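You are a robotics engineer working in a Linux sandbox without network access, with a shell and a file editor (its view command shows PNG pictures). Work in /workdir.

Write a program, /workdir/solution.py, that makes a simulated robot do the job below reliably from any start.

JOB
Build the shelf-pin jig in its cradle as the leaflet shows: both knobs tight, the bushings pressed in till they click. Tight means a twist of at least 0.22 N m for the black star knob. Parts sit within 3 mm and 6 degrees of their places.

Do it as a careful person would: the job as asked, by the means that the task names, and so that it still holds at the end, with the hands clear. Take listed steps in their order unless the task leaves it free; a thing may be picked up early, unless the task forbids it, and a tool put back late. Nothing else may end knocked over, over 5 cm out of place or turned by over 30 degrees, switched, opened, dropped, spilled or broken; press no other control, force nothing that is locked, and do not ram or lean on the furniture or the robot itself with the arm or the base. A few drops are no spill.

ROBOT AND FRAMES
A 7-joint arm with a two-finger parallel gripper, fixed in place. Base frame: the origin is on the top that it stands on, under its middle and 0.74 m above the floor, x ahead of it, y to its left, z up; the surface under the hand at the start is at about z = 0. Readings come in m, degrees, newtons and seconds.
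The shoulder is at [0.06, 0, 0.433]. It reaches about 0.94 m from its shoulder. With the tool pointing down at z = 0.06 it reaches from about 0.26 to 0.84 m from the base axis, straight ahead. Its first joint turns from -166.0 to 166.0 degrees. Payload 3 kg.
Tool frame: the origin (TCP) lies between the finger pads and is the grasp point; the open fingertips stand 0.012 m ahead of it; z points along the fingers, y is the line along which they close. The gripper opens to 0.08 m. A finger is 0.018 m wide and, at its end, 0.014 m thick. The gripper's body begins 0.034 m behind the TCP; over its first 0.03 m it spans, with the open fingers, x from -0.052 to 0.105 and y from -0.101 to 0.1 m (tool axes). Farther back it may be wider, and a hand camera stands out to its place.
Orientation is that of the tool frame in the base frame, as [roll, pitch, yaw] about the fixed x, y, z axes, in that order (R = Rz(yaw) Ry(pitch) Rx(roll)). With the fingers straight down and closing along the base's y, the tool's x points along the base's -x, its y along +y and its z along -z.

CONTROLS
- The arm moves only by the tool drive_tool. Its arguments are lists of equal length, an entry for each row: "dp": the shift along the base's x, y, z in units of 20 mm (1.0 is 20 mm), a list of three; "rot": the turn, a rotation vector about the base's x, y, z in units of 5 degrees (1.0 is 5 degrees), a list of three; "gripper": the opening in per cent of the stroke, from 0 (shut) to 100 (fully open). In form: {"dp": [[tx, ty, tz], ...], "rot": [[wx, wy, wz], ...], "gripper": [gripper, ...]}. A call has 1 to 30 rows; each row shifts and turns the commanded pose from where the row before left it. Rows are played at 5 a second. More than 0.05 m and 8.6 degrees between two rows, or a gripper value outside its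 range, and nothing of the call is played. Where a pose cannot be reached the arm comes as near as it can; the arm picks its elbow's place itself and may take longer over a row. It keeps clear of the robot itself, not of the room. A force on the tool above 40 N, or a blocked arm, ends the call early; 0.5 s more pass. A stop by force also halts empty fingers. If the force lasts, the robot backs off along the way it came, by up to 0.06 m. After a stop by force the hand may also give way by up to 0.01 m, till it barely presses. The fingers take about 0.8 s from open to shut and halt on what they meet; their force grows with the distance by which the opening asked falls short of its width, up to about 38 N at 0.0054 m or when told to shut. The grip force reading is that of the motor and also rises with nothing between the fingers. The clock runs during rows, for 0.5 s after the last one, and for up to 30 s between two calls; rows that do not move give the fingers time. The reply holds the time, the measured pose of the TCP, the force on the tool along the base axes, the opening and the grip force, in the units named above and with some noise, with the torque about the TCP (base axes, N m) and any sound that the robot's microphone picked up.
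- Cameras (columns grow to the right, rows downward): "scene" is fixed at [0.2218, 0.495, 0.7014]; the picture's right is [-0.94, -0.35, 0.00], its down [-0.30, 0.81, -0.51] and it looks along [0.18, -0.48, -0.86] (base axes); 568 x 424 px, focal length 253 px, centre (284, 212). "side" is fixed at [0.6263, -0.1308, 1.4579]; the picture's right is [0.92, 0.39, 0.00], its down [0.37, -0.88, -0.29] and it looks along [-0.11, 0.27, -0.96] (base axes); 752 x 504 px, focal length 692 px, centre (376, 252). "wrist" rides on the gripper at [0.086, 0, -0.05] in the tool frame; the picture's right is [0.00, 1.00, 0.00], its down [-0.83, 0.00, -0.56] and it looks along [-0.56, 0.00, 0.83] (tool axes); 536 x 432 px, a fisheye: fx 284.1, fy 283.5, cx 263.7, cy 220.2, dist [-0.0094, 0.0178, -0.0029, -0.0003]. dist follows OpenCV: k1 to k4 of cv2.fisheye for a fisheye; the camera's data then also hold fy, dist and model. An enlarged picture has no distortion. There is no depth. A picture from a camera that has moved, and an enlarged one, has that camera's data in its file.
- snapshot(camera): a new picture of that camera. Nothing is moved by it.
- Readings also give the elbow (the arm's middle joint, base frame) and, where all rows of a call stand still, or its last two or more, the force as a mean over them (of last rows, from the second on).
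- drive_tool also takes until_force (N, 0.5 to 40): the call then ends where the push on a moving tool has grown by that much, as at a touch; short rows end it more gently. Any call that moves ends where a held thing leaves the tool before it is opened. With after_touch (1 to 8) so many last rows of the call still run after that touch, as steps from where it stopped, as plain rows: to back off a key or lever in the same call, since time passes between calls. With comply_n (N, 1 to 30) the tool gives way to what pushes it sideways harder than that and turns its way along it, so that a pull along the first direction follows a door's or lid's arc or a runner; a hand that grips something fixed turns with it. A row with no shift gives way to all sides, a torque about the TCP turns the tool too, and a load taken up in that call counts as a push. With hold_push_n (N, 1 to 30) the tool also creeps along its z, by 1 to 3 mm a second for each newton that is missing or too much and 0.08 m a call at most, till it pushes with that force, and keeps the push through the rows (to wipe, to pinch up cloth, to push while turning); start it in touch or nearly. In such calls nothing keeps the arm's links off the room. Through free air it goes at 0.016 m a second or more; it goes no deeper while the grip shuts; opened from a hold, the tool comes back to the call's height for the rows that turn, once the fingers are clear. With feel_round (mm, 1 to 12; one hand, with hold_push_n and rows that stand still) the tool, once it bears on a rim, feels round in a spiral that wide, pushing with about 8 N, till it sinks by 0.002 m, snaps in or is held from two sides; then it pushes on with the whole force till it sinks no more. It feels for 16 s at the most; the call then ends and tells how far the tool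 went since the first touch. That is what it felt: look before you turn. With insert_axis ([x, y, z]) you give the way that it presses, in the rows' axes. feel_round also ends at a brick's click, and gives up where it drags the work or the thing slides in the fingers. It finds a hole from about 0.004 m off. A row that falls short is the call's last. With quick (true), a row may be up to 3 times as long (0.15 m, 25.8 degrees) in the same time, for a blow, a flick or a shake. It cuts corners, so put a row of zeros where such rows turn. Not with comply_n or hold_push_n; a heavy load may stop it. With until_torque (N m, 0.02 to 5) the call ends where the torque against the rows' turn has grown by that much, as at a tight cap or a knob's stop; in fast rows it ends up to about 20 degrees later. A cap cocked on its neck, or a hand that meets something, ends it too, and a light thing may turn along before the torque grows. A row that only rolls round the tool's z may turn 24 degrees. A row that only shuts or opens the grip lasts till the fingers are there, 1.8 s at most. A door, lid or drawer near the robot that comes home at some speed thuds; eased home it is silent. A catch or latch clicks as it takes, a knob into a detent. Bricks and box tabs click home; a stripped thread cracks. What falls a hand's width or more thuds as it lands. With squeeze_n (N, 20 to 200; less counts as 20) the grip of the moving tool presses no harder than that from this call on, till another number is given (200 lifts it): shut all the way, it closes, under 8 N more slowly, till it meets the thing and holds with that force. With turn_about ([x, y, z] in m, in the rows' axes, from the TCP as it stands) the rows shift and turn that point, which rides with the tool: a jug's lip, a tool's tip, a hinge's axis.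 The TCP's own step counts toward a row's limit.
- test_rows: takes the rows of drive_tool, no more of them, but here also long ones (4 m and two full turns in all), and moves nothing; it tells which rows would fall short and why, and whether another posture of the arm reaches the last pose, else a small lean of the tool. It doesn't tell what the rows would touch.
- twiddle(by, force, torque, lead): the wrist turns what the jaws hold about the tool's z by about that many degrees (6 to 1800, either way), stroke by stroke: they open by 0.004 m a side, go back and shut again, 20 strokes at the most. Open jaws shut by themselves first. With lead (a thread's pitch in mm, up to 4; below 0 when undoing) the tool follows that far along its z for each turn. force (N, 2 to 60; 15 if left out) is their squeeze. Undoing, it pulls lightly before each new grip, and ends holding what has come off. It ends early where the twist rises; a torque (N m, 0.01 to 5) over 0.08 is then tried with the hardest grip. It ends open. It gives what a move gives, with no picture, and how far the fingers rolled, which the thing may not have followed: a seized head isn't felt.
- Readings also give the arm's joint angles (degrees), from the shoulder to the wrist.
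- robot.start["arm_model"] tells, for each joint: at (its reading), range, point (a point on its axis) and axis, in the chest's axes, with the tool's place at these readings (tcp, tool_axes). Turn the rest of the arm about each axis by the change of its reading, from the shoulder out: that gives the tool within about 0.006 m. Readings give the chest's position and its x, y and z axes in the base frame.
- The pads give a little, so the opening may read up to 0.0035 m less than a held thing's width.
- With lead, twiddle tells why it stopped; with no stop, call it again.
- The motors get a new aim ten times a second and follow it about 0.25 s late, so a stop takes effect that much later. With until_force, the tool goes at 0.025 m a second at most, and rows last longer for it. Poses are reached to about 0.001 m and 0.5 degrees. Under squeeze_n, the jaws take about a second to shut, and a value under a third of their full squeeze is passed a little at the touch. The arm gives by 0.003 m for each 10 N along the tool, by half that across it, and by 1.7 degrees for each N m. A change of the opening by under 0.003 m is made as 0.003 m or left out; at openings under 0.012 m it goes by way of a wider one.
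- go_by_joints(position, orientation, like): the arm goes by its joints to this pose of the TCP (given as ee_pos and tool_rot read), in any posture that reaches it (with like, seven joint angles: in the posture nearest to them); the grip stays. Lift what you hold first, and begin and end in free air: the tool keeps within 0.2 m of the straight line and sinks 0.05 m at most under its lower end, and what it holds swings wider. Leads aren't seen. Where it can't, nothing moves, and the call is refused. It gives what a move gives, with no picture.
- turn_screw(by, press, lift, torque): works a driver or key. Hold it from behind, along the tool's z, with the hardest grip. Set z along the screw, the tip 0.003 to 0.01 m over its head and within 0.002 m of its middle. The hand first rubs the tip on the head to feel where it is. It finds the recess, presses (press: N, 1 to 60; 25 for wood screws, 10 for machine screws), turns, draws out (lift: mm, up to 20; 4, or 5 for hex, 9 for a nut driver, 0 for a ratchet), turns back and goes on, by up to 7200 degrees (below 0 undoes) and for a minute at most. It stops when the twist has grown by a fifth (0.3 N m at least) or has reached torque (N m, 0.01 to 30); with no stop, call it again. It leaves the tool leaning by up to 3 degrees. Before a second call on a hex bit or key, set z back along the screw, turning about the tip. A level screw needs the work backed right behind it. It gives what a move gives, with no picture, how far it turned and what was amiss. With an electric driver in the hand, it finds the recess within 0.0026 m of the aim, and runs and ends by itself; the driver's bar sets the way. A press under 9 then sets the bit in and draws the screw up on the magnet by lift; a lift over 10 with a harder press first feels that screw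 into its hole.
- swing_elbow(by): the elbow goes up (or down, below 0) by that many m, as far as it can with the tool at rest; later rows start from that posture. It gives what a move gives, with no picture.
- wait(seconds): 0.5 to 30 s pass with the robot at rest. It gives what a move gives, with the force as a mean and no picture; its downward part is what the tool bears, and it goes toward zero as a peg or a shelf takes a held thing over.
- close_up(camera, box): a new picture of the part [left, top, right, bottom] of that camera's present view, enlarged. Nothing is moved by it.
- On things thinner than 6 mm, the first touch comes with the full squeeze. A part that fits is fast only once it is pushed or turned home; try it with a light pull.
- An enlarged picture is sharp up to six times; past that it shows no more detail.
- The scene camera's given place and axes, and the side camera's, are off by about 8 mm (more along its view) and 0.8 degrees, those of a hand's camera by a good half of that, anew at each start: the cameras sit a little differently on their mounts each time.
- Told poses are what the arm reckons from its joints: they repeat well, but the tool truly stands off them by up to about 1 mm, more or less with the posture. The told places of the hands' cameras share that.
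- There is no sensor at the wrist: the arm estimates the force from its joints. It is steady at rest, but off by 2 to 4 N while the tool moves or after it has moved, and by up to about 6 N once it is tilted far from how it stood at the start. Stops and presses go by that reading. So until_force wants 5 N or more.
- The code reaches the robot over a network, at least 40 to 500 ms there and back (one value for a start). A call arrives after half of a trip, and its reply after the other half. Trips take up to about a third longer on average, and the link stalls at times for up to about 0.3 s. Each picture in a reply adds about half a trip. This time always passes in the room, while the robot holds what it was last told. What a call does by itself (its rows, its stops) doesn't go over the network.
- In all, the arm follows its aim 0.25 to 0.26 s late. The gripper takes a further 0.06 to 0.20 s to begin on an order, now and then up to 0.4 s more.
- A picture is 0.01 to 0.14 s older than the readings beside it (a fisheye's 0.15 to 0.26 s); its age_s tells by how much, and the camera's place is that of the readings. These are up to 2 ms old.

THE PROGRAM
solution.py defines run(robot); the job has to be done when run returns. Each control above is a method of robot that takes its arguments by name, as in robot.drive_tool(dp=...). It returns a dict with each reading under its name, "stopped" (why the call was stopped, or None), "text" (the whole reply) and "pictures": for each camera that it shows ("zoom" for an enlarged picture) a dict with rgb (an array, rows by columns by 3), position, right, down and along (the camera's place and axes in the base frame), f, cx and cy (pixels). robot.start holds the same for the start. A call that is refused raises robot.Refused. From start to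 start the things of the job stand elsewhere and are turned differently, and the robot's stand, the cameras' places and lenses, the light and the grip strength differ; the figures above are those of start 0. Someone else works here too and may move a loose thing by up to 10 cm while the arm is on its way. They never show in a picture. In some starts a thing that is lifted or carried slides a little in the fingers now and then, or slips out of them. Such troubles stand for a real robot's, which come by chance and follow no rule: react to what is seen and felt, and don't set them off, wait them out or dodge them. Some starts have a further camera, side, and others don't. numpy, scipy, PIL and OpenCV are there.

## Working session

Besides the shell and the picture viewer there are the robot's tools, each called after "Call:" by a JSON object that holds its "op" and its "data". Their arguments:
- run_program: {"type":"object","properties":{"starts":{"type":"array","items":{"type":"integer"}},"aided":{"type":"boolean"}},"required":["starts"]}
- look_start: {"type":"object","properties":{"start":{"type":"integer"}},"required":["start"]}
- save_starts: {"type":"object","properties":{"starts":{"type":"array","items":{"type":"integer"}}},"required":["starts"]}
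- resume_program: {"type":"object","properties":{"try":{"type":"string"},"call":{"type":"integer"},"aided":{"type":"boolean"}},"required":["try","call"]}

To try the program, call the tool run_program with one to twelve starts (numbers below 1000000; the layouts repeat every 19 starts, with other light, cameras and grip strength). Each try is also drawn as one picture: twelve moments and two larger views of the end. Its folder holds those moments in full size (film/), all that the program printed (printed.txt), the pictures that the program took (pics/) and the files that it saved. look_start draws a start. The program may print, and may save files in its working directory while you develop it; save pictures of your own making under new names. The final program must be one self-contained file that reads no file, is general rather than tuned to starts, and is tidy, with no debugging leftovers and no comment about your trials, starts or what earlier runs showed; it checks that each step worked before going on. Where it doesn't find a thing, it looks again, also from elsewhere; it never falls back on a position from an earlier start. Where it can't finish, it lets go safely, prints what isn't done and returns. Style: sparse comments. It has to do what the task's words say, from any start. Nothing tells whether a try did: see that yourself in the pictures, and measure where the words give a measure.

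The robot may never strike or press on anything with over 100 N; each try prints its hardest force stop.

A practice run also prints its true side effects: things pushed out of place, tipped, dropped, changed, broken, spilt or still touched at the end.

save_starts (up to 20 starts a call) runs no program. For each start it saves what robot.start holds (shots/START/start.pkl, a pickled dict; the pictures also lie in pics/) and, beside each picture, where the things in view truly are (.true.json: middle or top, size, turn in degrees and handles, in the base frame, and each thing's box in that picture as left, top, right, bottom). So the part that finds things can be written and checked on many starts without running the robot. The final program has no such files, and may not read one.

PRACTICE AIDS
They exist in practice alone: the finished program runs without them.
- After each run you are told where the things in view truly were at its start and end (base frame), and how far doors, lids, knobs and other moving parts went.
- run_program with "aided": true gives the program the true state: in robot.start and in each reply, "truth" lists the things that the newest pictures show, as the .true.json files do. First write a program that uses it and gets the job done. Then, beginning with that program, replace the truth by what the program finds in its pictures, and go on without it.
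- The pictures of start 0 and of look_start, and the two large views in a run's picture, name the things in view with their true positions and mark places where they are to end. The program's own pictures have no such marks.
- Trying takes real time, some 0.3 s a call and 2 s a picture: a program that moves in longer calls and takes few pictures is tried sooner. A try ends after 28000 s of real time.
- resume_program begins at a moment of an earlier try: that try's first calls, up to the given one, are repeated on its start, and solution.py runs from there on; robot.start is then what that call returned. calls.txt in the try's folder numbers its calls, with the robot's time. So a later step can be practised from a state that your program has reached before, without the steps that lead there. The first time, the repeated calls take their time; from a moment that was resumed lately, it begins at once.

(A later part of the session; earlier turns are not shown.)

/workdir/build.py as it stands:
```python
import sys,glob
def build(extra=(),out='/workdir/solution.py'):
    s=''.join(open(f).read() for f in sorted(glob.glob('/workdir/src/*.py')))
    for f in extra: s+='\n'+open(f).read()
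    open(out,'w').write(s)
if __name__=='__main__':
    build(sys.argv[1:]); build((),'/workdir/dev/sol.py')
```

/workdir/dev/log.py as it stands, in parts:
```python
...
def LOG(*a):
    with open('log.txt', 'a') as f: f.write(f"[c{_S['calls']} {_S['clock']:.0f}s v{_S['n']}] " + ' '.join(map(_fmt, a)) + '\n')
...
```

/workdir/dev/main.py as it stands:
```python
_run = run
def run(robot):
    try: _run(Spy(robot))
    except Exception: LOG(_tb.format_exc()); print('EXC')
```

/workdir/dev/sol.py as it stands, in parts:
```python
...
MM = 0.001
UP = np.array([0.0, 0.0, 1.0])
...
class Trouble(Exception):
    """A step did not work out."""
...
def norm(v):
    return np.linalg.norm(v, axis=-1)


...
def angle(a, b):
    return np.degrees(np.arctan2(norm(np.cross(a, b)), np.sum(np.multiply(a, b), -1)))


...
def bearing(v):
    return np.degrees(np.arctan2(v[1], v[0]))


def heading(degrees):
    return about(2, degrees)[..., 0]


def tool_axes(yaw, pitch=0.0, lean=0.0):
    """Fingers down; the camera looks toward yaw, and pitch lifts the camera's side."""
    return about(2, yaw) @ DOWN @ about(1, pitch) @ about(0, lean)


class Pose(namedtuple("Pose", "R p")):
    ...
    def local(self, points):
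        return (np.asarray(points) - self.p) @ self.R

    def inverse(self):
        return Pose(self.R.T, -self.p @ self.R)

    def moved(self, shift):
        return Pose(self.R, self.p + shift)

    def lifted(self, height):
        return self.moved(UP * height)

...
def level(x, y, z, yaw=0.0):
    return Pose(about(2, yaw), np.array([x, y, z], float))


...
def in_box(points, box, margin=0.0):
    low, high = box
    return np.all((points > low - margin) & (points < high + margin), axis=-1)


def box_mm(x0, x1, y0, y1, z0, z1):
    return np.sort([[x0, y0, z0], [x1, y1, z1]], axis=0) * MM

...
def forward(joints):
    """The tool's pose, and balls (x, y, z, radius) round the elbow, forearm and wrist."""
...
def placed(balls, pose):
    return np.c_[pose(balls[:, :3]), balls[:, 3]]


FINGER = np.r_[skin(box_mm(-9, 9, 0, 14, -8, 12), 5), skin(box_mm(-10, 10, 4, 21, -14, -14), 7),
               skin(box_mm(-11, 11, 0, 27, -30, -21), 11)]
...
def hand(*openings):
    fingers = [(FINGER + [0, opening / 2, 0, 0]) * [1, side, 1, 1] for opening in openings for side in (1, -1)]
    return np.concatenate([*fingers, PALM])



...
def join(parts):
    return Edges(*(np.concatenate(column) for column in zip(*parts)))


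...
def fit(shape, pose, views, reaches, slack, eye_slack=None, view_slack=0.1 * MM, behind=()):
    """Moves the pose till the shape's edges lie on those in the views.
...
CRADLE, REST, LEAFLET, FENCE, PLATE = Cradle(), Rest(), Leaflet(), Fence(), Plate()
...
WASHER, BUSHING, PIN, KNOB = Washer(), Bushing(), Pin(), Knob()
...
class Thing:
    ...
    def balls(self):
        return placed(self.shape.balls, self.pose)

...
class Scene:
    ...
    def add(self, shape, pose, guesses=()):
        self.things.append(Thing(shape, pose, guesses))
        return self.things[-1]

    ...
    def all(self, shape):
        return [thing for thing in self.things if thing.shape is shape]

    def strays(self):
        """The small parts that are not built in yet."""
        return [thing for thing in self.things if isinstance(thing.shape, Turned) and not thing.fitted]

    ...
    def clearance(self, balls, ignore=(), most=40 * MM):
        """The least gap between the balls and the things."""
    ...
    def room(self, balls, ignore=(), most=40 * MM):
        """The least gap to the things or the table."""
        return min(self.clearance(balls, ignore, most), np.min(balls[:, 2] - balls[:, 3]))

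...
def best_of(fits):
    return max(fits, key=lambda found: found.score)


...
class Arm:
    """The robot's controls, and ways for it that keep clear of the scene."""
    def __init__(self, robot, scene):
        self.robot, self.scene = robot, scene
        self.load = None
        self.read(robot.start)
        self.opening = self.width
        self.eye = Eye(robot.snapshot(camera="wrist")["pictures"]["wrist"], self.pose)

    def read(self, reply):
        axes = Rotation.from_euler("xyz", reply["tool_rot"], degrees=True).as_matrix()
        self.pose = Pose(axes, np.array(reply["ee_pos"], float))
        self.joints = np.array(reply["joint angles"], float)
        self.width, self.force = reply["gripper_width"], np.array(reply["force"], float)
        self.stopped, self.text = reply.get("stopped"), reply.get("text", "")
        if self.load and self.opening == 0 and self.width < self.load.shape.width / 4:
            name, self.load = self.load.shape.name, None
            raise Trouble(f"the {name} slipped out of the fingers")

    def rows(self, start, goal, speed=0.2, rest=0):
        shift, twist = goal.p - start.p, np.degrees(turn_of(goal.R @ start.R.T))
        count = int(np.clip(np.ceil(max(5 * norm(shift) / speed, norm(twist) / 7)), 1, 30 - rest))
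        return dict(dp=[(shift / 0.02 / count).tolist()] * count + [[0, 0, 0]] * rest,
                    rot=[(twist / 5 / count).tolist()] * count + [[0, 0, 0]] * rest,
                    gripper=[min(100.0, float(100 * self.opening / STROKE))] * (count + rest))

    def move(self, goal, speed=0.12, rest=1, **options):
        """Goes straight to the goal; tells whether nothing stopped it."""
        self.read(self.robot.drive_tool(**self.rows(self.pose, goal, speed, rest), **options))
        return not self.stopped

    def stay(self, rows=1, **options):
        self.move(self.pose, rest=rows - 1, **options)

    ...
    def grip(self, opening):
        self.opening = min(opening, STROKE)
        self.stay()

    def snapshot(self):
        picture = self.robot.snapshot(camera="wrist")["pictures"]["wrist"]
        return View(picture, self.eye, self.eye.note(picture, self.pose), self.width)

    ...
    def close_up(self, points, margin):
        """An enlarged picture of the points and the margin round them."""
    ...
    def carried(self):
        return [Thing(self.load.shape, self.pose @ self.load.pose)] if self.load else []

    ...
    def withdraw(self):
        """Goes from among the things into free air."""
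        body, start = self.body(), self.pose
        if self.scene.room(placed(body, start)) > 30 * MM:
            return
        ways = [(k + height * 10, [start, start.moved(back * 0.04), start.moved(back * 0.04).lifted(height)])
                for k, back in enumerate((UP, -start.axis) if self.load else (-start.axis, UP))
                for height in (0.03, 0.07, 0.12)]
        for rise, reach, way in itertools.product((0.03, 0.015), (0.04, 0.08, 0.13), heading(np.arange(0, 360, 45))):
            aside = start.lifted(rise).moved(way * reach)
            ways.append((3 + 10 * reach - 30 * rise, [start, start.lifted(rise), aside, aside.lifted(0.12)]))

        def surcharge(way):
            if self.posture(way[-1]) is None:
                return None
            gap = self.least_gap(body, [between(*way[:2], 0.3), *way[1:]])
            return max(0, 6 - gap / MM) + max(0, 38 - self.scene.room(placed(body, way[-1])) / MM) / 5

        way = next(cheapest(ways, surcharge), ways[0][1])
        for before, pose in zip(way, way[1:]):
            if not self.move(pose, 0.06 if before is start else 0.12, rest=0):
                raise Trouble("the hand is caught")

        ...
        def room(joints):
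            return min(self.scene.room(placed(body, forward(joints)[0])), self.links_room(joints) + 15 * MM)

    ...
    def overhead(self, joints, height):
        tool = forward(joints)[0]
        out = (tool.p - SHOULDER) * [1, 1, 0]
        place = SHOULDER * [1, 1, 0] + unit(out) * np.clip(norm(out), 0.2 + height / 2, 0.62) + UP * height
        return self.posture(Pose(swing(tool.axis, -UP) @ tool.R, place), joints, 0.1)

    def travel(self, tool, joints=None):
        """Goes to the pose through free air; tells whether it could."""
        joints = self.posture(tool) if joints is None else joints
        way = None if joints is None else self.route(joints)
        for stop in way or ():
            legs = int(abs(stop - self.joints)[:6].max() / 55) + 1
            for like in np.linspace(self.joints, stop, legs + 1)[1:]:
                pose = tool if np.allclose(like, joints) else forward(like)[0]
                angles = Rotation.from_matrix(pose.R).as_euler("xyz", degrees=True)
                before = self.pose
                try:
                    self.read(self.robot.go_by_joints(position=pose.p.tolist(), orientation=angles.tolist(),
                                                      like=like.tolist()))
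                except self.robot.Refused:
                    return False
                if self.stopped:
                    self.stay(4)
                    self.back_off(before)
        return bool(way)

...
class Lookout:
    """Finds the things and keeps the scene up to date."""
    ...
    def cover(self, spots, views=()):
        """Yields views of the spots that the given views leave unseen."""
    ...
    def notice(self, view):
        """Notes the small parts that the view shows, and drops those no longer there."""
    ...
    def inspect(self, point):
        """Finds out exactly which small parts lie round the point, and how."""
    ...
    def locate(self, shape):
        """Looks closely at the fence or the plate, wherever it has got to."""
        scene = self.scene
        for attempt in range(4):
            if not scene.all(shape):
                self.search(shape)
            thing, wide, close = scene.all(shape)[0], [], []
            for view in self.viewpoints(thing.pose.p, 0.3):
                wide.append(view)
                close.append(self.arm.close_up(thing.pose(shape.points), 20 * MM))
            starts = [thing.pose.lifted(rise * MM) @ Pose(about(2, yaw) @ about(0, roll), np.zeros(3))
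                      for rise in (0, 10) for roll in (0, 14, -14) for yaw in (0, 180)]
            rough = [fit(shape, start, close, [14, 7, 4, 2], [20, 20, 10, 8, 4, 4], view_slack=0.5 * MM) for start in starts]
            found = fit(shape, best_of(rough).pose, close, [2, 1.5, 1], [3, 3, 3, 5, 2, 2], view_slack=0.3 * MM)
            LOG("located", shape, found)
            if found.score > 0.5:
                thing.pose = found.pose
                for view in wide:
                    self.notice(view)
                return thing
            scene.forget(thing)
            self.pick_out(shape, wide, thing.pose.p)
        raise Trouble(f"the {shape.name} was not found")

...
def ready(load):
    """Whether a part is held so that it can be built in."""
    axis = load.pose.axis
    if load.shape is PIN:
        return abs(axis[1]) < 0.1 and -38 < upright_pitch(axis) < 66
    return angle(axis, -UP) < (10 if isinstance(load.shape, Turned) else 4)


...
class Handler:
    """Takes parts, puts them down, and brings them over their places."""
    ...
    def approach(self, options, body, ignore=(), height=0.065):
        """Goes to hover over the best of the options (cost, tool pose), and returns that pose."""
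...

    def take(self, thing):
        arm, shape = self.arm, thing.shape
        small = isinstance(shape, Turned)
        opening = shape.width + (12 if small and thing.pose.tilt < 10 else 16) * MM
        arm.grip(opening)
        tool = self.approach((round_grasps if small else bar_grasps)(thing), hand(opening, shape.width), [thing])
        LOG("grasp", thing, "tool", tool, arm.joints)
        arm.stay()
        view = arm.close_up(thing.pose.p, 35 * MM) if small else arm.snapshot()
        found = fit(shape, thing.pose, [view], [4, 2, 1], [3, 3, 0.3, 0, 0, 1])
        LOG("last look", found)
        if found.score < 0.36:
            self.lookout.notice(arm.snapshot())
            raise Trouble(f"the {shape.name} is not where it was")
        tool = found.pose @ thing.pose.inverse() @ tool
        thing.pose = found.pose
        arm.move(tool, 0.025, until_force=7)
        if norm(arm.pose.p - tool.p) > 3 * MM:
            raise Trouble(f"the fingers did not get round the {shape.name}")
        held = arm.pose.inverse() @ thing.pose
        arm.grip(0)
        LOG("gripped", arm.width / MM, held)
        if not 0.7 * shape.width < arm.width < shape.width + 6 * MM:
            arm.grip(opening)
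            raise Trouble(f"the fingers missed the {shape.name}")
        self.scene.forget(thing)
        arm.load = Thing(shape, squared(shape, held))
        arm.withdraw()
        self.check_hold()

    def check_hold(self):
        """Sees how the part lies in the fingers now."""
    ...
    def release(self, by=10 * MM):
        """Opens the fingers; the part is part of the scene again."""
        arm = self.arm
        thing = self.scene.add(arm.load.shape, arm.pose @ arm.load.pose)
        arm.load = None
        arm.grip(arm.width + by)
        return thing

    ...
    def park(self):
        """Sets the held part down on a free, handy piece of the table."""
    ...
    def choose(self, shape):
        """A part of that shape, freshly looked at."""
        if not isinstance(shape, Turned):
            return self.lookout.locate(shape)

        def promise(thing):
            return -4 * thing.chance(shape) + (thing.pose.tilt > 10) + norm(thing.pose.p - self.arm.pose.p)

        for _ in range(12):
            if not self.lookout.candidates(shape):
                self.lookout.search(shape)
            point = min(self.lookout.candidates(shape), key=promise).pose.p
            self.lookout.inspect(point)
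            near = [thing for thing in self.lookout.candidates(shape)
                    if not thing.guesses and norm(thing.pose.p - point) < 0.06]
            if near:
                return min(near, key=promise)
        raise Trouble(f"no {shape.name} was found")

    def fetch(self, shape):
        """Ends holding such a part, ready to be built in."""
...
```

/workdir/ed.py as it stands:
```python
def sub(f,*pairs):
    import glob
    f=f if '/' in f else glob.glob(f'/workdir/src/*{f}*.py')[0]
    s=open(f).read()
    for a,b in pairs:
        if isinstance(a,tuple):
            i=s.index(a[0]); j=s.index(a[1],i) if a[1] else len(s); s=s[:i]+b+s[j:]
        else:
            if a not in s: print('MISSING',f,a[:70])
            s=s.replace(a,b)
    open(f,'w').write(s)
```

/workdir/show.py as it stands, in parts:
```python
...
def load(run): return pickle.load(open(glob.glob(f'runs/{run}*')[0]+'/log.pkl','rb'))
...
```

```bash
cd /workdir && python3 - <<'EOF'
from ed import sub
sub('f_arm',('''        self.load = None
        self.read(robot.start)''','''        self.load, self.clicks = None, 0
        self.read(robot.start)'''),
(('        self.width, self.force = reply','    def rows('),'''        self.width, self.stopped = reply["gripper_width"], reply.get("stopped")
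        self.clicks += any(sound in line for line in reply.get("text", "").splitlines()
                           for sound in ("snap", "click") if line.startswith("heard"))
        if self.load and self.width < self.load.shape.width / 4:
            lost, self.load = self.carried()[0], None
            self.scene.add(lost.shape, level(*lost.pose.p[:2], 15 * MM, lost.pose.yaw), [lost.shape] * 9)
            raise Trouble(f"the {lost.shape.name} slipped out of the fingers")

'''),
('''    def snapshot(self):''','''    def twiddle(self, **options):
        """Screws on what lies between the fingers; tells whether the twist asked for was reached."""
        self.read(self.robot.twiddle(**options))
        self.opening = self.width
        return "torque asked" in (self.stopped or "")

    def snapshot(self):'''))
sub('g_survey',('''                thing.pose = found.pose
                for view in wide:
                    self.notice(view)
                return thing''','''                thing.pose, thing.guesses = found.pose, ()
                for view in wide:
                    self.notice(view)
                return thing, close'''),
('"""Looks closely at the fence or the plate, wherever it has got to."""','"""The fence or the plate, wherever it has got to, and close views of it."""'))
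sub('h_handling',('return self.lookout.locate(shape)\n','return self.lookout.locate(shape)[0]\n'))
EOF
cat > src/i_job.py <<'EOF'

# ---------------------------------------------------------------- the job

FENCE_SEAT = (0, 18.85, 25)
PLATE_SEAT = (0, -18, 19)
WASHER_HEIGHT, KNOB_HEIGHT, BUSHING_HEIGHT, PIN_HEIGHT = 28, 42, 7, 11
THREAD_PITCH, KNOB_TORQUE, PRESS_FORCE = 1.25, 0.33, 33


class Job:
    def __init__(self, robot):
        self.scene = Scene()
        self.arm = Arm(robot, self.scene)
        self.lookout = Lookout(self.arm)
        self.handler = Handler(self.arm, self.lookout)

    def steps(self):
        step = functools.partial
        steps = [("finding the parts", self.lookout.survey), ("fence", self.set_fence), ("guide plate", self.set_plate)]
        steps += [(f"washer {k}", step(self.set_washer, x)) for k, x in enumerate(FENCE.studs, 1)]
        steps += [(f"knob {k}", step(self.set_knob, x)) for k, x in enumerate(FENCE.studs, 1)]
        for k, hole in enumerate(PLATE.bushing_holes, 1):
            steps += [(f"bushing {k}", step(self.set_bushing, hole)), (f"pressing bushing {k}", self.press_bushing)]
        return steps + [("index pin", self.set_pin)]

    def attempt(self, step, times=7):
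        for _ in range(times):
            try:
                step()
                return True
            except (Trouble, self.arm.robot.Refused) as trouble:
                LOG("TROUBLE", trouble)
                print(f"Trouble: {trouble}.")
        return False

    def build(self):
        steps = self.steps()
        while steps and self.attempt(steps[0][1]):
            LOG("DONE", steps[0][0])
            steps.pop(0)
        self.attempt(self.stand_clear, 3)
        print("Not done: " + ", ".join(name for name, _ in steps) + "." if steps else "The jig is built.")

    def stand_clear(self):
        arm = self.arm
        if arm.load:
            self.handler.park()
        arm.withdraw()
        joints = arm.overhead(arm.joints, 0.3)
        if joints is not None:
            arm.travel(forward(joints)[0], joints)

    def seat_on(self, base, x, y, z):
        return self.scene.all(base)[0].pose @ level(x * MM, y * MM, z * MM)

    def clear_cradle(self):
        """Takes away the small parts that the fence and the plate would meet or cover."""
        cradle, scene = self.lookout.cradle.pose, self.scene

        def in_the_way():
            return [thing for thing in scene.strays()
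                    if in_box(cradle.local(thing.balls[:, :3]), box_mm(-146, 146, -38, 38, 0, 99)).any()]

        for _ in range(8):
            if not in_the_way():
                return
            if self.arm.load:
                self.handler.park()
            self.lookout.inspect(in_the_way()[0].pose.p)
            for thing in [thing for thing in in_the_way() if not thing.guesses][:1]:
                self.handler.take(thing)
                self.handler.park()
        raise Trouble("the cradle could not be cleared")

    def bring(self, seat, yaws, height):
        """Brings the held part over its seat; returns the seat, turned as the part will go in."""
        arm = self.arm
        options = [(0, seat @ level(0, 0, 9 * MM, yaw) @ arm.load.pose.inverse()) for yaw in yaws]
        tool = self.handler.approach(options, hand(arm.width, arm.width + 8 * MM), height=height)
        LOG("bring", tool, arm.joints)
        return Pose((tool @ arm.load.pose).R, seat.p)

    def aim(self, pose, speed, **options):
        """Moves the held part to the pose."""
        self.arm.move(pose @ self.arm.load.pose.inverse(), speed, **options)
        LOG("  aim", (self.arm.carried()[0].pose.p - pose.p) / MM)

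    def check_ready(self):
        self.handler.check_hold()
        if not ready(self.arm.load):
            raise Trouble(f"the {self.arm.load.shape.name} has turned in the fingers")

    def lower(self, seat, entry):
        """Lets the held part down; where it lands on a rim, entry above its seat, it feels its way in."""
        arm, end = self.arm, seat.lifted(-1 * MM)
        fingers = placed(hand(arm.width, arm.width + 8 * MM), arm.load.pose.inverse())

        def stuck():
            return arm.carried()[0].pose.p[2] > max(seat.p[2] + entry - 4 * MM, end.p[2] + 2 * MM)

        while self.scene.clearance(placed(fingers, end)) < 2 * MM and end.p[2] < seat.p[2] + 8.5 * MM:
            end = end.lifted(0.5 * MM)
        self.aim(seat.lifted(entry + 4 * MM), 0.03)
        self.aim(end, 0.01, until_force=7)
        for spiral in (3, 5):
            if stuck():
                arm.stay(2, hold_push_n=8, feel_round=spiral, insert_axis=[0, 0, -1])
                LOG("  felt", (arm.carried()[0].pose.p - seat.p) / MM)
        if stuck():
            raise Trouble(f"the {arm.load.shape.name} did not go in")

    def set_bar(self, shape, seat, yaws, entry):
        self.handler.fetch(shape)
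        turned = self.bring(seat, yaws, 0.1)
        self.aim(turned.lifted(entry + 25 * MM), 0.08)
        self.check_ready()
        self.lower(turned, entry)
        self.handler.release(14 * MM)
        thing, views = self.lookout.locate(shape)
        off = turned.inverse() @ thing.pose
        LOG("seated", off)
        if norm(off.p) > 3.5 * MM or off.tilt > 3 or min(angle(off.R[:, 0], heading(yaw)) for yaw in yaws) > 1.5:
            raise Trouble(f"the {shape.name} does not sit right")
        thing.pose = fit(shape, seat, views, [3, 1.5, 1], [2, 2, 0, 0, 0, 1], view_slack=0.3 * MM).pose
        LOG("  level", seat.inverse() @ thing.pose)
        thing.fitted = True

    def set_fence(self):
        self.clear_cradle()
        self.set_bar(FENCE, self.seat_on(CRADLE, *FENCE_SEAT), (0, 180), 11 * MM)

    def set_plate(self):
        self.clear_cradle()
        self.set_bar(PLATE, self.seat_on(FENCE, *PLATE_SEAT), (0,), 27 * MM)

    def line_up(self, shape, base, seat, entry):
        """Holds such a part just over its seat on the base; returns the seat as seen from there."""
        arm, base = self.arm, self.scene.all(base)[0]
        self.handler.fetch(shape)
        seat = self.bring(seat, range(0, 360, 15), 0.065)
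        mouth = seat.p + UP * (entry + shape.bounds[0, 2])
        arm.stay()
        views = [arm.close_up(mouth, 25 * MM)]
        self.aim(seat.lifted(entry + 16 * MM), 0.08, rest=2)
        views.append(arm.close_up(mouth, 25 * MM))
        self.check_ready()
        others = [thing for thing in self.scene.things if thing.fitted and thing is not base] + arm.carried()
        found = fit(base.shape, base.pose, views, [3, 1.5, 0.7], [2, 2, 0.3, 0, 0, 0], view_slack=0, behind=others)
        LOG("target", (found.pose.p - base.pose.p) / MM, found.score)
        return seat.moved(found.pose.p - base.pose.p)

    def part_at(self, shape, seat, above=0.0):
        """The loose part of that shape that is known to stand in the seat, or up to so far above it."""
        for thing in self.scene.strays():
            off = thing.pose.p - seat.p
            if (thing.shape is shape and not thing.guesses and thing.pose.tilt < 8 and norm(off[:2]) < 4 * MM
                    and off[2] < above + 3 * MM):
                return thing
        return None

    def confirm(self, thing, seat):
        """Looks whether the part that was let go sits in its seat."""
        arm, shape = self.arm, thing.shape
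        arm.withdraw()
        arm.stay()
        view = arm.close_up(seat.p, 32 * MM)
        found = best_of(fit(shape, seat @ level(0, 0, 0, spin), [view], [3, 1.5, 1], [0.3, 0.3, 3, 0.5, 0.5, 6])
                        for spin in shape.spins)
        LOG("confirm", (found.pose.p - seat.p) / MM, found.pose.tilt, found.score)
        thing.pose = found.pose
        if found.score < 0.45 or not self.part_at(shape, seat):
            self.lookout.inspect(seat.p)
        thing = self.part_at(shape, seat)
        if not thing:
            raise Trouble(f"the {shape.name} does not sit right")
        thing.fitted = True

    def set_small(self, shape, base, place, entry):
        seat = self.line_up(shape, base, self.seat_on(base, *place), entry)
        self.arm.clicks = 0
        self.lower(seat, entry)
        self.confirm(self.handler.release(8 * MM), seat)

    def set_washer(self, x):
        self.set_small(WASHER, FENCE, (x, 0, WASHER_HEIGHT), 15 * MM)

    def set_bushing(self, hole):
        self.set_small(BUSHING, PLATE, (*hole, BUSHING_HEIGHT), 10 * MM)

    def set_pin(self):
        self.set_small(PIN, PLATE, (*PLATE.pin_hole, PIN_HEIGHT), 13 * MM)

    def set_knob(self, x):
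        arm, seat, thread = self.arm, self.seat_on(FENCE, x, 0, KNOB_HEIGHT), 9 * MM
        knob = self.part_at(KNOB, seat, thread)
        if knob:
            self.handler.reach_round(knob)
        else:
            seat = self.line_up(KNOB, FENCE, seat, thread)
            self.aim(seat.lifted(thread + 4 * MM), 0.03)
            self.aim(seat, 0.008, until_force=6)
            knob, arm.load = self.scene.add(KNOB, arm.carried()[0].pose), None
        tight = 0
        for _ in range(7):
            if tight < 2:
                tight += arm.twiddle(by=120 if tight else 1000, force=20, torque=KNOB_TORQUE, lead=THREAD_PITCH)
        knob.pose = seat
        self.confirm(knob, seat)
        if not tight:
            self.scene.all(KNOB)[-1].fitted = False
            raise Trouble("the knob did not get tight")

    def press_bushing(self):
        """Presses the newest bushing home with the shut fingertips."""
        arm, bushing = self.arm, [thing for thing in self.scene.all(BUSHING) if thing.fitted][-1]
        touch = bushing.pose.p + UP * (BUSHING.bounds[1, 2] + FINGER[:, 2].max())
        arm.withdraw()
        arm.grip(0)
        yaws = bearing(-arm.pose.R[:, 0]) + np.arange(0, 360, 15)
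        tool = self.handler.approach([(0, Pose(tool_axes(yaw), touch)) for yaw in yaws], hand(0), [bushing], 0.05)
        arm.move(tool.lifted(6 * MM), 0.06)
        arm.move(tool.lifted(-16 * MM), 0.005, until_force=PRESS_FORCE)
        sunk = tool.p[2] - arm.pose.p[2]
        arm.withdraw()
        LOG("pressed", sunk / MM, arm.clicks)
        if not arm.clicks:
            raise Trouble("the bushing did not click")


def run(robot):
    Job(robot).build()
EOF
python3 - <<'EOF'
from ed import sub
sub('h_handling',(("    def take(self, thing):","        held = arm.pose.inverse() @ thing.pose"),'''    def reach_round(self, thing):
        """Brings the open fingers round the part."""
        arm, shape = self.arm, thing.shape
        small = isinstance(shape, Turned)
        arm.withdraw()
        arm.grip(shape.width + (12 if small and thing.pose.tilt < 10 else 16) * MM)
        tool = self.approach((round_grasps if small else bar_grasps)(thing), hand(arm.opening, shape.width), [thing])
        LOG("grasp", thing, "tool", tool, arm.joints)
        arm.stay()
        view = arm.close_up(thing.pose.p, 35 * MM) if small else arm.snapshot()
        found = fit(shape, thing.pose, [view], [4, 2, 1], [3, 3, 0.3, 0, 0, 1])
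        LOG("last look", found)
        if found.score < 0.36:
            self.lookout.notice(arm.snapshot())
            raise Trouble(f"the {shape.name} is not where it was")
        tool = found.pose @ thing.pose.inverse() @ tool
        thing.pose = found.pose
        arm.move(tool, 0.025, until_force=7)
        if norm(arm.pose.p - tool.p) > 3 * MM:
            raise Trouble(f"the fingers did not get round the {shape.name}")

    def take(self, thing):
        arm, shape = self.arm, thing.shape
        self.reach_round(thing)
        opening = arm.opening
'''))
sub('f_arm',('''        """Goes to the pose through free air; tells whether it could."""
''','''        """Goes to the pose through free air; tells whether it could."""
        self.withdraw()
'''),('if self.scene.room(placed(body, start)) > 30 * MM:\n            return','if self.scene.room(placed(body, start)) > 22 * MM:\n            return'))
EOF
cat > dev/sum.sh <<'EOF'
#!/bin/bash
# sum.sh runprefix : short summary of each try
for d in /workdir/runs/$1*; do echo "== $(basename $d) $(grep -c DONE $d/log.txt) done"; grep -h "TROUBLE\|Error\|REFUSED\|felt\|passed its limit\|blocked\|thud\|crack" $d/log.txt | cut -c1-${2:-150} | uniq -f3 | head -${3:-12}; done
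EOF
chmod +x dev/sum.sh; sed -i 's/^_run = run/_run = run\nprint = lambda *a, _p=print: _p(*a) if not str(a[0]).startswith("Trouble") else None/' dev/main.py; python3 build.py dev/log.py dev/main.py
```

```text
(no output)
```

Call:
{"op": "run_program", "data": {"starts": [0,5,7]}}

```text
start 0: the program ran to its end; ended at 1936 s after 1016 calls; force stops 2, the hardest at 40 N; side effects: none; picture: runs/018_start0/film.png
truly, at the start (base frame, m): studded maple fence middle [0.487, 0.087, 0.027], turned 20.0 degrees; blue guide plate middle [0.792, 0.352, 0.018], turned 105.0 degrees; red index pin middle [0.418, 0.398, 0.018], turned 23.0 degrees; white nylon washer middle [0.669, 0.338, 0.029], turned 1.0 degrees; white nylon washer middle [0.668, 0.393, 0.029], turned 1.0 degrees; steel drill bushing middle [0.305, 0.406, 0.011], turned 129.0 degrees; steel drill bushing middle [0.105, 0.466, 0.011], turned 149.0 degrees; steel drill bushing middle [0.358, 0.378, 0.011], turned 142.0 degrees; steel drill bushing middle [0.255, 0.406, 0.011], turned 55.0 degrees; steel drill bushing middle [0.304, 0.328, 0.011], turned -171.0 degrees; black star knob middle [0.591, 0.342, 0.011], turned -143.0 degrees; black star knob middle [0.446, 0.266, 0.023], turned 78.0 degrees
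truly, at the end (base frame, m): studded maple fence middle [0.424, 0.287, 0.039], turned 1.0 degrees; blue guide plate middle [0.424, 0.269, 0.044], turned 1.0 degrees; red index pin middle [0.493, 0.253, 0.06], turned -96.0 degrees; white nylon washer middle [0.306, 0.286, 0.053], turned -24.0 degrees; white nylon washer middle [0.542, 0.288, 0.053], turned -50.0 degrees; steel drill bushing middle [0.408, 0.252, 0.049], turned 160.0 degrees; steel drill bushing middle [0.472, 0.252, 0.049], turned 156.0 degrees; steel drill bushing middle [0.344, 0.251, 0.049], turned 155.0 degrees; steel drill bushing middle [0.44, 0.252, 0.049], turned 98.0 degrees; steel drill bushing middle [0.376, 0.251, 0.049], turned 132.0 degrees; black star knob middle [0.305, 0.286, 0.067], turned 153.0 degrees; black star knob middle [0.541, 0.29, 0.067], turned 146.0 degrees; bushing holder middle [0.155, 0.266, 0.009], turned 1.0 degrees
Not done: index pin.

start 5: the program ran to its end; ended at 1199 s after 527 calls; force stops 0; side effects: none; picture: runs/018_start5/film.png
truly, at the start (base frame, m): studded maple fence middle [0.394, 0.055, 0.027], turned -132.0 degrees; blue guide plate middle [0.186, -0.244, 0.018], turned -52.0 degrees; red index pin middle [0.544, 0.105, 0.018], turned 165.0 degrees; white nylon washer middle [0.289, -0.165, 0.029], turned -132.0 degrees; white nylon washer middle [0.33, -0.202, 0.029], turned -132.0 degrees; steel drill bushing middle [0.501, 0.09, 0.011], turned -65.0 degrees; steel drill bushing middle [0.304, 0.35, 0.011], turned -34.0 degrees; steel drill bushing middle [0.457, 0.038, 0.011], turned -112.0 degrees; steel drill bushing middle [0.263, 0.232, 0.011], turned 152.0 degrees; steel drill bushing middle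 [0.579, 0.139, 0.011], turned -163.0 degrees; black star knob middle [0.372, 0.148, 0.023], turned -85.0 degrees; black star knob middle [0.276, 0.153, 0.011], turned 109.0 degrees; bushing holder middle [0.503, 0.314, 0.009], turned -129.0 degrees
truly, at the end (base frame, m): studded maple fence middle [0.346, 0.094, 0.039], turned -130.0 degrees; blue guide plate middle [0.332, 0.105, 0.044], turned 51.0 degrees; red index pin middle [0.544, 0.105, 0.018], turned 165.0 degrees; white nylon washer middle [0.421, 0.184, 0.053], turned -25.0 degrees; white nylon washer middle [0.27, 0.004, 0.053], turned -153.0 degrees; steel drill bushing middle [0.501, 0.09, 0.011], turned -65.0 degrees; steel drill bushing middle [0.304, 0.35, 0.011], turned -34.0 degrees; steel drill bushing middle [0.318, 0.54, 0.011], turned 58.0 degrees; steel drill bushing middle [0.263, 0.232, 0.011], turned 152.0 degrees; steel drill bushing middle [0.579, 0.139, 0.011], turned -163.0 degrees; black star knob middle [0.27, 0.004, 0.067], turned 112.0 degrees; black star knob middle [0.422, 0.186, 0.067], turned 40.0 degrees; bushing holder middle [0.503, 0.314, 0.009], turned -129.0 degrees
Not done: bushing 1, pressing bushing 1, bushing 2, pressing bushing 2, bushing 3, pressing bushing 3, bushing 4, pressing bushing 4, bushing 5, pressing bushing 5, index pin.

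start 7: the program ran to its end; ended at 807 s after 345 calls; force stops 0; side effects: none; picture: runs/018_start7/film.png
truly, at the start (base frame, m): studded maple fence middle [0.484, -0.039, 0.027], turned -139.0 degrees; blue guide plate middle [0.111, -0.286, 0.018], turned -28.0 degrees; red index pin middle [0.416, 0.308, 0.018], turned 0.0 degrees; white nylon washer middle [0.266, -0.17, 0.029], turned -130.0 degrees; white nylon washer middle [0.309, -0.206, 0.029], turned -130.0 degrees; steel drill bushing middle [0.255, 0.097, 0.011], turned 102.0 degrees; steel drill bushing middle [0.317, 0.265, 0.011], turned 1.0 degrees; steel drill bushing middle [0.6, 0.376, 0.011], turned 92.0 degrees; steel drill bushing middle [0.314, 0.173, 0.011], turned -26.0 degrees; steel drill bushing middle [0.548, 0.157, 0.009], turned -38.0 degrees; black star knob middle [0.421, 0.063, 0.023], turned -138.0 degrees; black star knob middle [0.306, 0.084, 0.013], turned 61.0 degrees; bushing holder middle [0.613, 0.214, 0.009], turned -122.0 degrees
truly, at the end (base frame, m): studded maple fence middle [0.377, 0.031, 0.039], turned -131.0 degrees; blue guide plate middle [0.362, 0.043, 0.044], turned -131.0 degrees; red index pin middle [0.416, 0.308, 0.018], turned 0.0 degrees; white nylon washer middle [0.455, 0.12, 0.053], turned -73.0 degrees; white nylon washer middle [0.298, -0.057, 0.053], turned -26.0 degrees; steel drill bushing middle [0.4, 0.5, 0.011], turned 58.0 degrees; steel drill bushing middle [0.317, 0.265, 0.011], turned 1.0 degrees; steel drill bushing middle [0.6, 0.376, 0.011], turned 92.0 degrees; steel drill bushing middle [0.314, 0.173, 0.011], turned -26.0 degrees; steel drill bushing middle [0.548, 0.157, 0.009], turned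 -38.0 degrees; black star knob middle [0.298, -0.058, 0.067], turned -156.0 degrees; black star knob middle [0.455, 0.118, 0.067], turned -73.0 degrees
Not done: bushing 1, pressing bushing 1, bushing 2, pressing bushing 2, bushing 3, pressing bushing 3, bushing 4, pressing bushing 4, bushing 5, pressing bushing 5, index pin.
```

```bash
cd /workdir && dev/sum.sh 018 130 14; grep -h "twiddle\|pressed" runs/018_start0/log.txt | sed "s/{'by': \([0-9]*\).*}/\1/; s/F \[[^]]*\]//" | cut -c1-170
```

```text
== 018_start0 17 done
[c52 96s v16] TROUBLE the cradle and its leaflet were not found
[c165 288s v50]    drive_tool {'until_force': 7} [424.  288.2  31.9] F [-2.4  1.9 -2.3] w 21.9 stopped in row 9: the force on the 
[c186 316s v58] TROUBLE there is no room for the hand
[c222 369s v69]    drive_tool {'until_force': 6} [519.6  20.5  18.7] F [ 0.5  1.4 -2.3] w 58.5 stopped in row 15: the force on the
[c422 829s v124] TROUBLE the knob does not sit right
[c760 1533s v207]   felt [1.27 1.11 3.08]
[c773 1547s v212] TROUBLE the index pin does not sit right
[c805 1602s v221] TROUBLE no index pin was found
== 018_start5 7 done
[c134 181s v38] TROUBLE the guide plate slipped out of the fingers
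[c162 214s v47] TROUBLE the hand is caught
[c163 216s v47] TROUBLE the guide plate slipped out of the fingers
[c287 377s v81]   felt [ 0.73 -0.19  2.46]
[c406 900s v111]   felt [2.2  0.47 7.37]
[c407 916s v111]   felt [-2.09 -3.01  6.17]
[c407 916s v111] TROUBLE the bushing did not go in
[c417 924s v114] TROUBLE the bushing has turned in the fingers
[c458 987s v124]   felt [ 1.62 -0.8   8.11]
[c459 1004s v124]   felt [-0.79  4.09  8.11]
[c459 1004s v124] TROUBLE the bushing did not go in
[c472 1032s v127]   felt [ 2.66 -1.58  9.59]
[c473 1048s v127]   felt [-2.59 -2.05  9.39]
[c473 1048s v127] TROUBLE the bushing did not go in
== 018_start7 7 done
[c334 773s v90] TROUBLE there is no room for the hand
[c364 608s v109]    twiddle 1000 [303.8 284.   86.5]  w 52.2  [fingers rolled: 1000.0; strokes: 6]
[c365 674s v109]    twiddle 1000 [306.7 284.   87.5]  w 52.1  [fingers rolled: 910.0; strokes: 6]
[c366 712s v109]    twiddle 1000 [306.3 284.5  87.9]  w 50.5 the twist at the wrist rose to the torque asked for [fingers rolled: 313.0; strokes: 4]
[c367 734s v109]    twiddle 120 [306.  285.7  87.5]  w 50.5 the twist at the wrist rose to the torque asked for [fingers rolled: 32.0; strokes: 2]
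[c404 804s v119]    twiddle 1000 [544.3 293.   90.3]  w 0 the grip shut on nothing [fingers rolled: 180.0; strokes: 2]
[c405 806s v119]    twiddle 1000 [544.3 293.   90.3]  w 0 the jaws are shut, and hold nothing [fingers rolled: 0.0; strokes: 0]
[c406 808s v119]    twiddle 1000 [544.3 293.   90.3]  w 0 the jaws are shut, and hold nothing [fingers rolled: 0.0; strokes: 0]
[c407 811s v119]    twiddle 1000 [544.3 293.   90.3]  w 0 the jaws are shut, and hold nothing [fingers rolled: 0.0; strokes: 0]
[c408 813s v119]    twiddle 1000 [544.4 293.   90.3]  w 0 the jaws are shut, and hold nothing [fingers rolled: 0.0; strokes: 0]
[c409 815s v119]    twiddle 1000 [544.4 293.   90.3]  w 0 the jaws are shut, and hold nothing [fingers rolled: 0.0; strokes: 0]
[c410 818s v119]    twiddle 1000 [544.4 293.   90.3]  w 0 the jaws are shut, and hold nothing [fingers rolled: 0.0; strokes: 0]
[c513 1014s v147]    twiddle 1000 [541.4 290.1  84.7]  w 51.5  [fingers rolled: 1000.0; strokes: 6]
[c514 1078s v147]    twiddle 1000 [543.3 289.8  82.2]  w 51.5  [fingers rolled: 910.0; strokes: 6]
[c515 1123s v147]    twiddle 1000 [542.6 289.   80.3]  w 51.9 the twist at the wrist rose to the torque asked for [fingers rolled: 260.0; strokes: 5]
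[c516 1134s v147]    twiddle 120 [542.7 288.8  81.1]  w 52.8  [fingers rolled: 120.0; strokes: 2]
[c517 1166s v147]    twiddle 120 [542.8 287.3  81. ]  w 52.1  [fingers rolled: 120.0; strokes: 3]
[c518 1198s v147]    twiddle 120 [543.7 288.1  80.1]  w 52.1  [fingers rolled: 120.0; strokes: 3]
[c519 1216s v147]    twiddle 120 [542.7 287.6  80.9]  w 52.1  [fingers rolled: 120.0; strokes: 2]
[c564 1272s v158] pressed 0.1495 1
[c605 1330s v168] pressed 0.4729 1
[c646 1383s v178] pressed 1.469 1
[c687 1436s v188] pressed 1.137 1
[c730 1494s v198] pressed 0.8225 1
```

```bash
cd /workdir && cat > dev/lg.sh <<'EOF'
#!/bin/bash
# lg.sh run from to [width] [file]
awk -v a=$2 -v b=$3 '{n=substr($1,3)+0} n>=a && n<=b' /workdir/runs/$1/${5:-log}.txt | grep -v "gone\|noticed" | sed 's/; the commanded pose[^[]*//; s/stopped in row/row/; s/drive_tool //; s/  */ /g' | cut -c1-${4:-170}
EOF
chmod +x dev/lg.sh; dev/lg.sh 018_start5 122 200; dev/lg.sh 018_start5 131 135 150 moves
```

```text
[c123 163s v37] located guide plate [ 186.16 -244.01 18.45] yaw -52.13 tilt 0.3 score 0.86
[c127 169s v37] grasp guide plate [ 186.16 -244.01 18.45] yaw -52.13 tilt 0.3 tool [ 186.13 -244.03 25.45] yaw 127.87 tilt 179.7 [-24.7 26.5 -17.8 156.7 105.7 8.2 -94.4]
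[c129 170s v38] last look [ 185.43 -244.1 18.39] yaw -52.16 tilt 0.3 score 0.85
[c131 176s v38] gripped 57.8 [ 0.36 -0.48 8.01] yaw -179.84 tilt 179.9
[c134 181s v38] [ 158.4 -272.1 143.9] F [-0.9 -1.3 -1. ] w 0 row 5: the held thing left the tool
[c134 181s v38] TROUBLE the guide plate slipped out of the fingers
[c144 191s v42] located guide plate [ 146.74 -278.36 6.52] yaw -52.63 tilt 2.2@-142 score 0.39
[c144 191s v42] picked out guide plate [ 119.4 -298.89 5.96] yaw 127.33 tilt 0.1 score 0.60
[c152 199s v46] located guide plate [ 119.89 -299.4 6.6 ] yaw 127.38 tilt 0.2 score 0.66
[c156 205s v46] grasp guide plate [ 119.89 -299.4 6.6 ] yaw 127.38 tilt 0.2 tool [ 119.91 -299.37 13.6 ] yaw -52.62 tilt 179.8 [ -72.2 27.5 -11.9 164.3 -24.8 -12.7 -185.7
[c158 206s v47] last look [ 119.82 -299.22 6.61] yaw 127.36 tilt 0.2 score 0.64
[c160 212s v47] gripped 57.8 [0.17 0.58 7.09] yaw -179.96 tilt 179.9
[c162 214s v47] [ 119.8 -299. 83.6] F [-0.6 -1.5 -1.9] w 23.8 row 2: the held thing left the tool
[c162 214s v47] TROUBLE the hand is caught
[c163 216s v47] TROUBLE the guide plate slipped out of the fingers
[c172 224s v51] located guide plate [ 180.7 -333.44 5.93] yaw -54.74 tilt 0.1 score 0.23
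[c172 224s v51] picked out guide plate [ 115.88 -300.89 6.15] yaw 125.21 tilt 0.9 score 0.62
[c180 233s v55] located guide plate [ 116.22 -301.24 6.68] yaw 125.26 tilt 0.1 score 0.66
[c184 239s v55] grasp guide plate [ 116.22 -301.24 6.68] yaw 125.26 tilt 0.1 tool [ 116.23 -301.24 13.68] yaw -54.74 tilt 179.9 [ -75.5 26.9 -7.6 164.7 -16.6 -11.9 -191.3
[c186 240s v56] last look [ 116.19 -300.98 6.61] yaw 125.21 tilt 0.1 score 0.63
[c188 245s v56] gripped 57.8 [ 0.61 -0.56 7.38] yaw -179.91 tilt 180.0
[c192 248s v57] in hand [ 0.15 -0.39 7.2 ] yaw -180.00 tilt 180.0 score 0.70 [-0. 0. -1.] 57.6
[c198 258s v57] bring [332.13 104.13 60.19] yaw 50.57 tilt 180.0 [ 49.9 21.5 -38.4 146.5 -140.6 -21. -74.6]
[c199 260s v57] aim [0.2 0.49 0.11]
[c131 176s] [ 186. -244. 26.3] F [-2. -1.3 1.1] w 57.8 rot [179.8, 0.1, 127.9] T [0.14, -0.05, 0.04] q [-20.5, 42.4, -20.7, 148.1, 121.5, 16.4, -106.6
[c132 177s] [ 185.8 -244.7 56.1] F [-0.6 -0.2 -5.7] w 57.6 rot [179.8, 0.1, 128.0] T [0.0, 0.03, -0.1] q [-22.9, 35.3, -19.3, 151.7, 115.9, 12.4, -103
[c133 178s] [ 157.3 -271.4 56.3] F [-0.2 2.1 -5.2] w 57.6 rot [179.7, 0.0, 127.5] T [-0.18, 0.15, -0.03] q [-26.7, 36.2, -22.8, 151.1, 110.6, 14.5, -1
[c134 181s] [ 158.4 -272.1 143.9] F [-0.9 -1.3 -1. ] w 0 row 5: the held thing left the tool[180.0, 0.1, 127.9] T [0.07, 0.08, 0.07] q [26.2, 40.5, -7
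[c135 183s] go_by_joints [ 174.5 -253.1 116.3] F [-3. 0.3 -1.9] w 0 rot [157.6, 8.0, -164.5] T [0.09, -0.25, -0.31] q [-17.9, 22.4, -41.9, 157.3, 48.4
```

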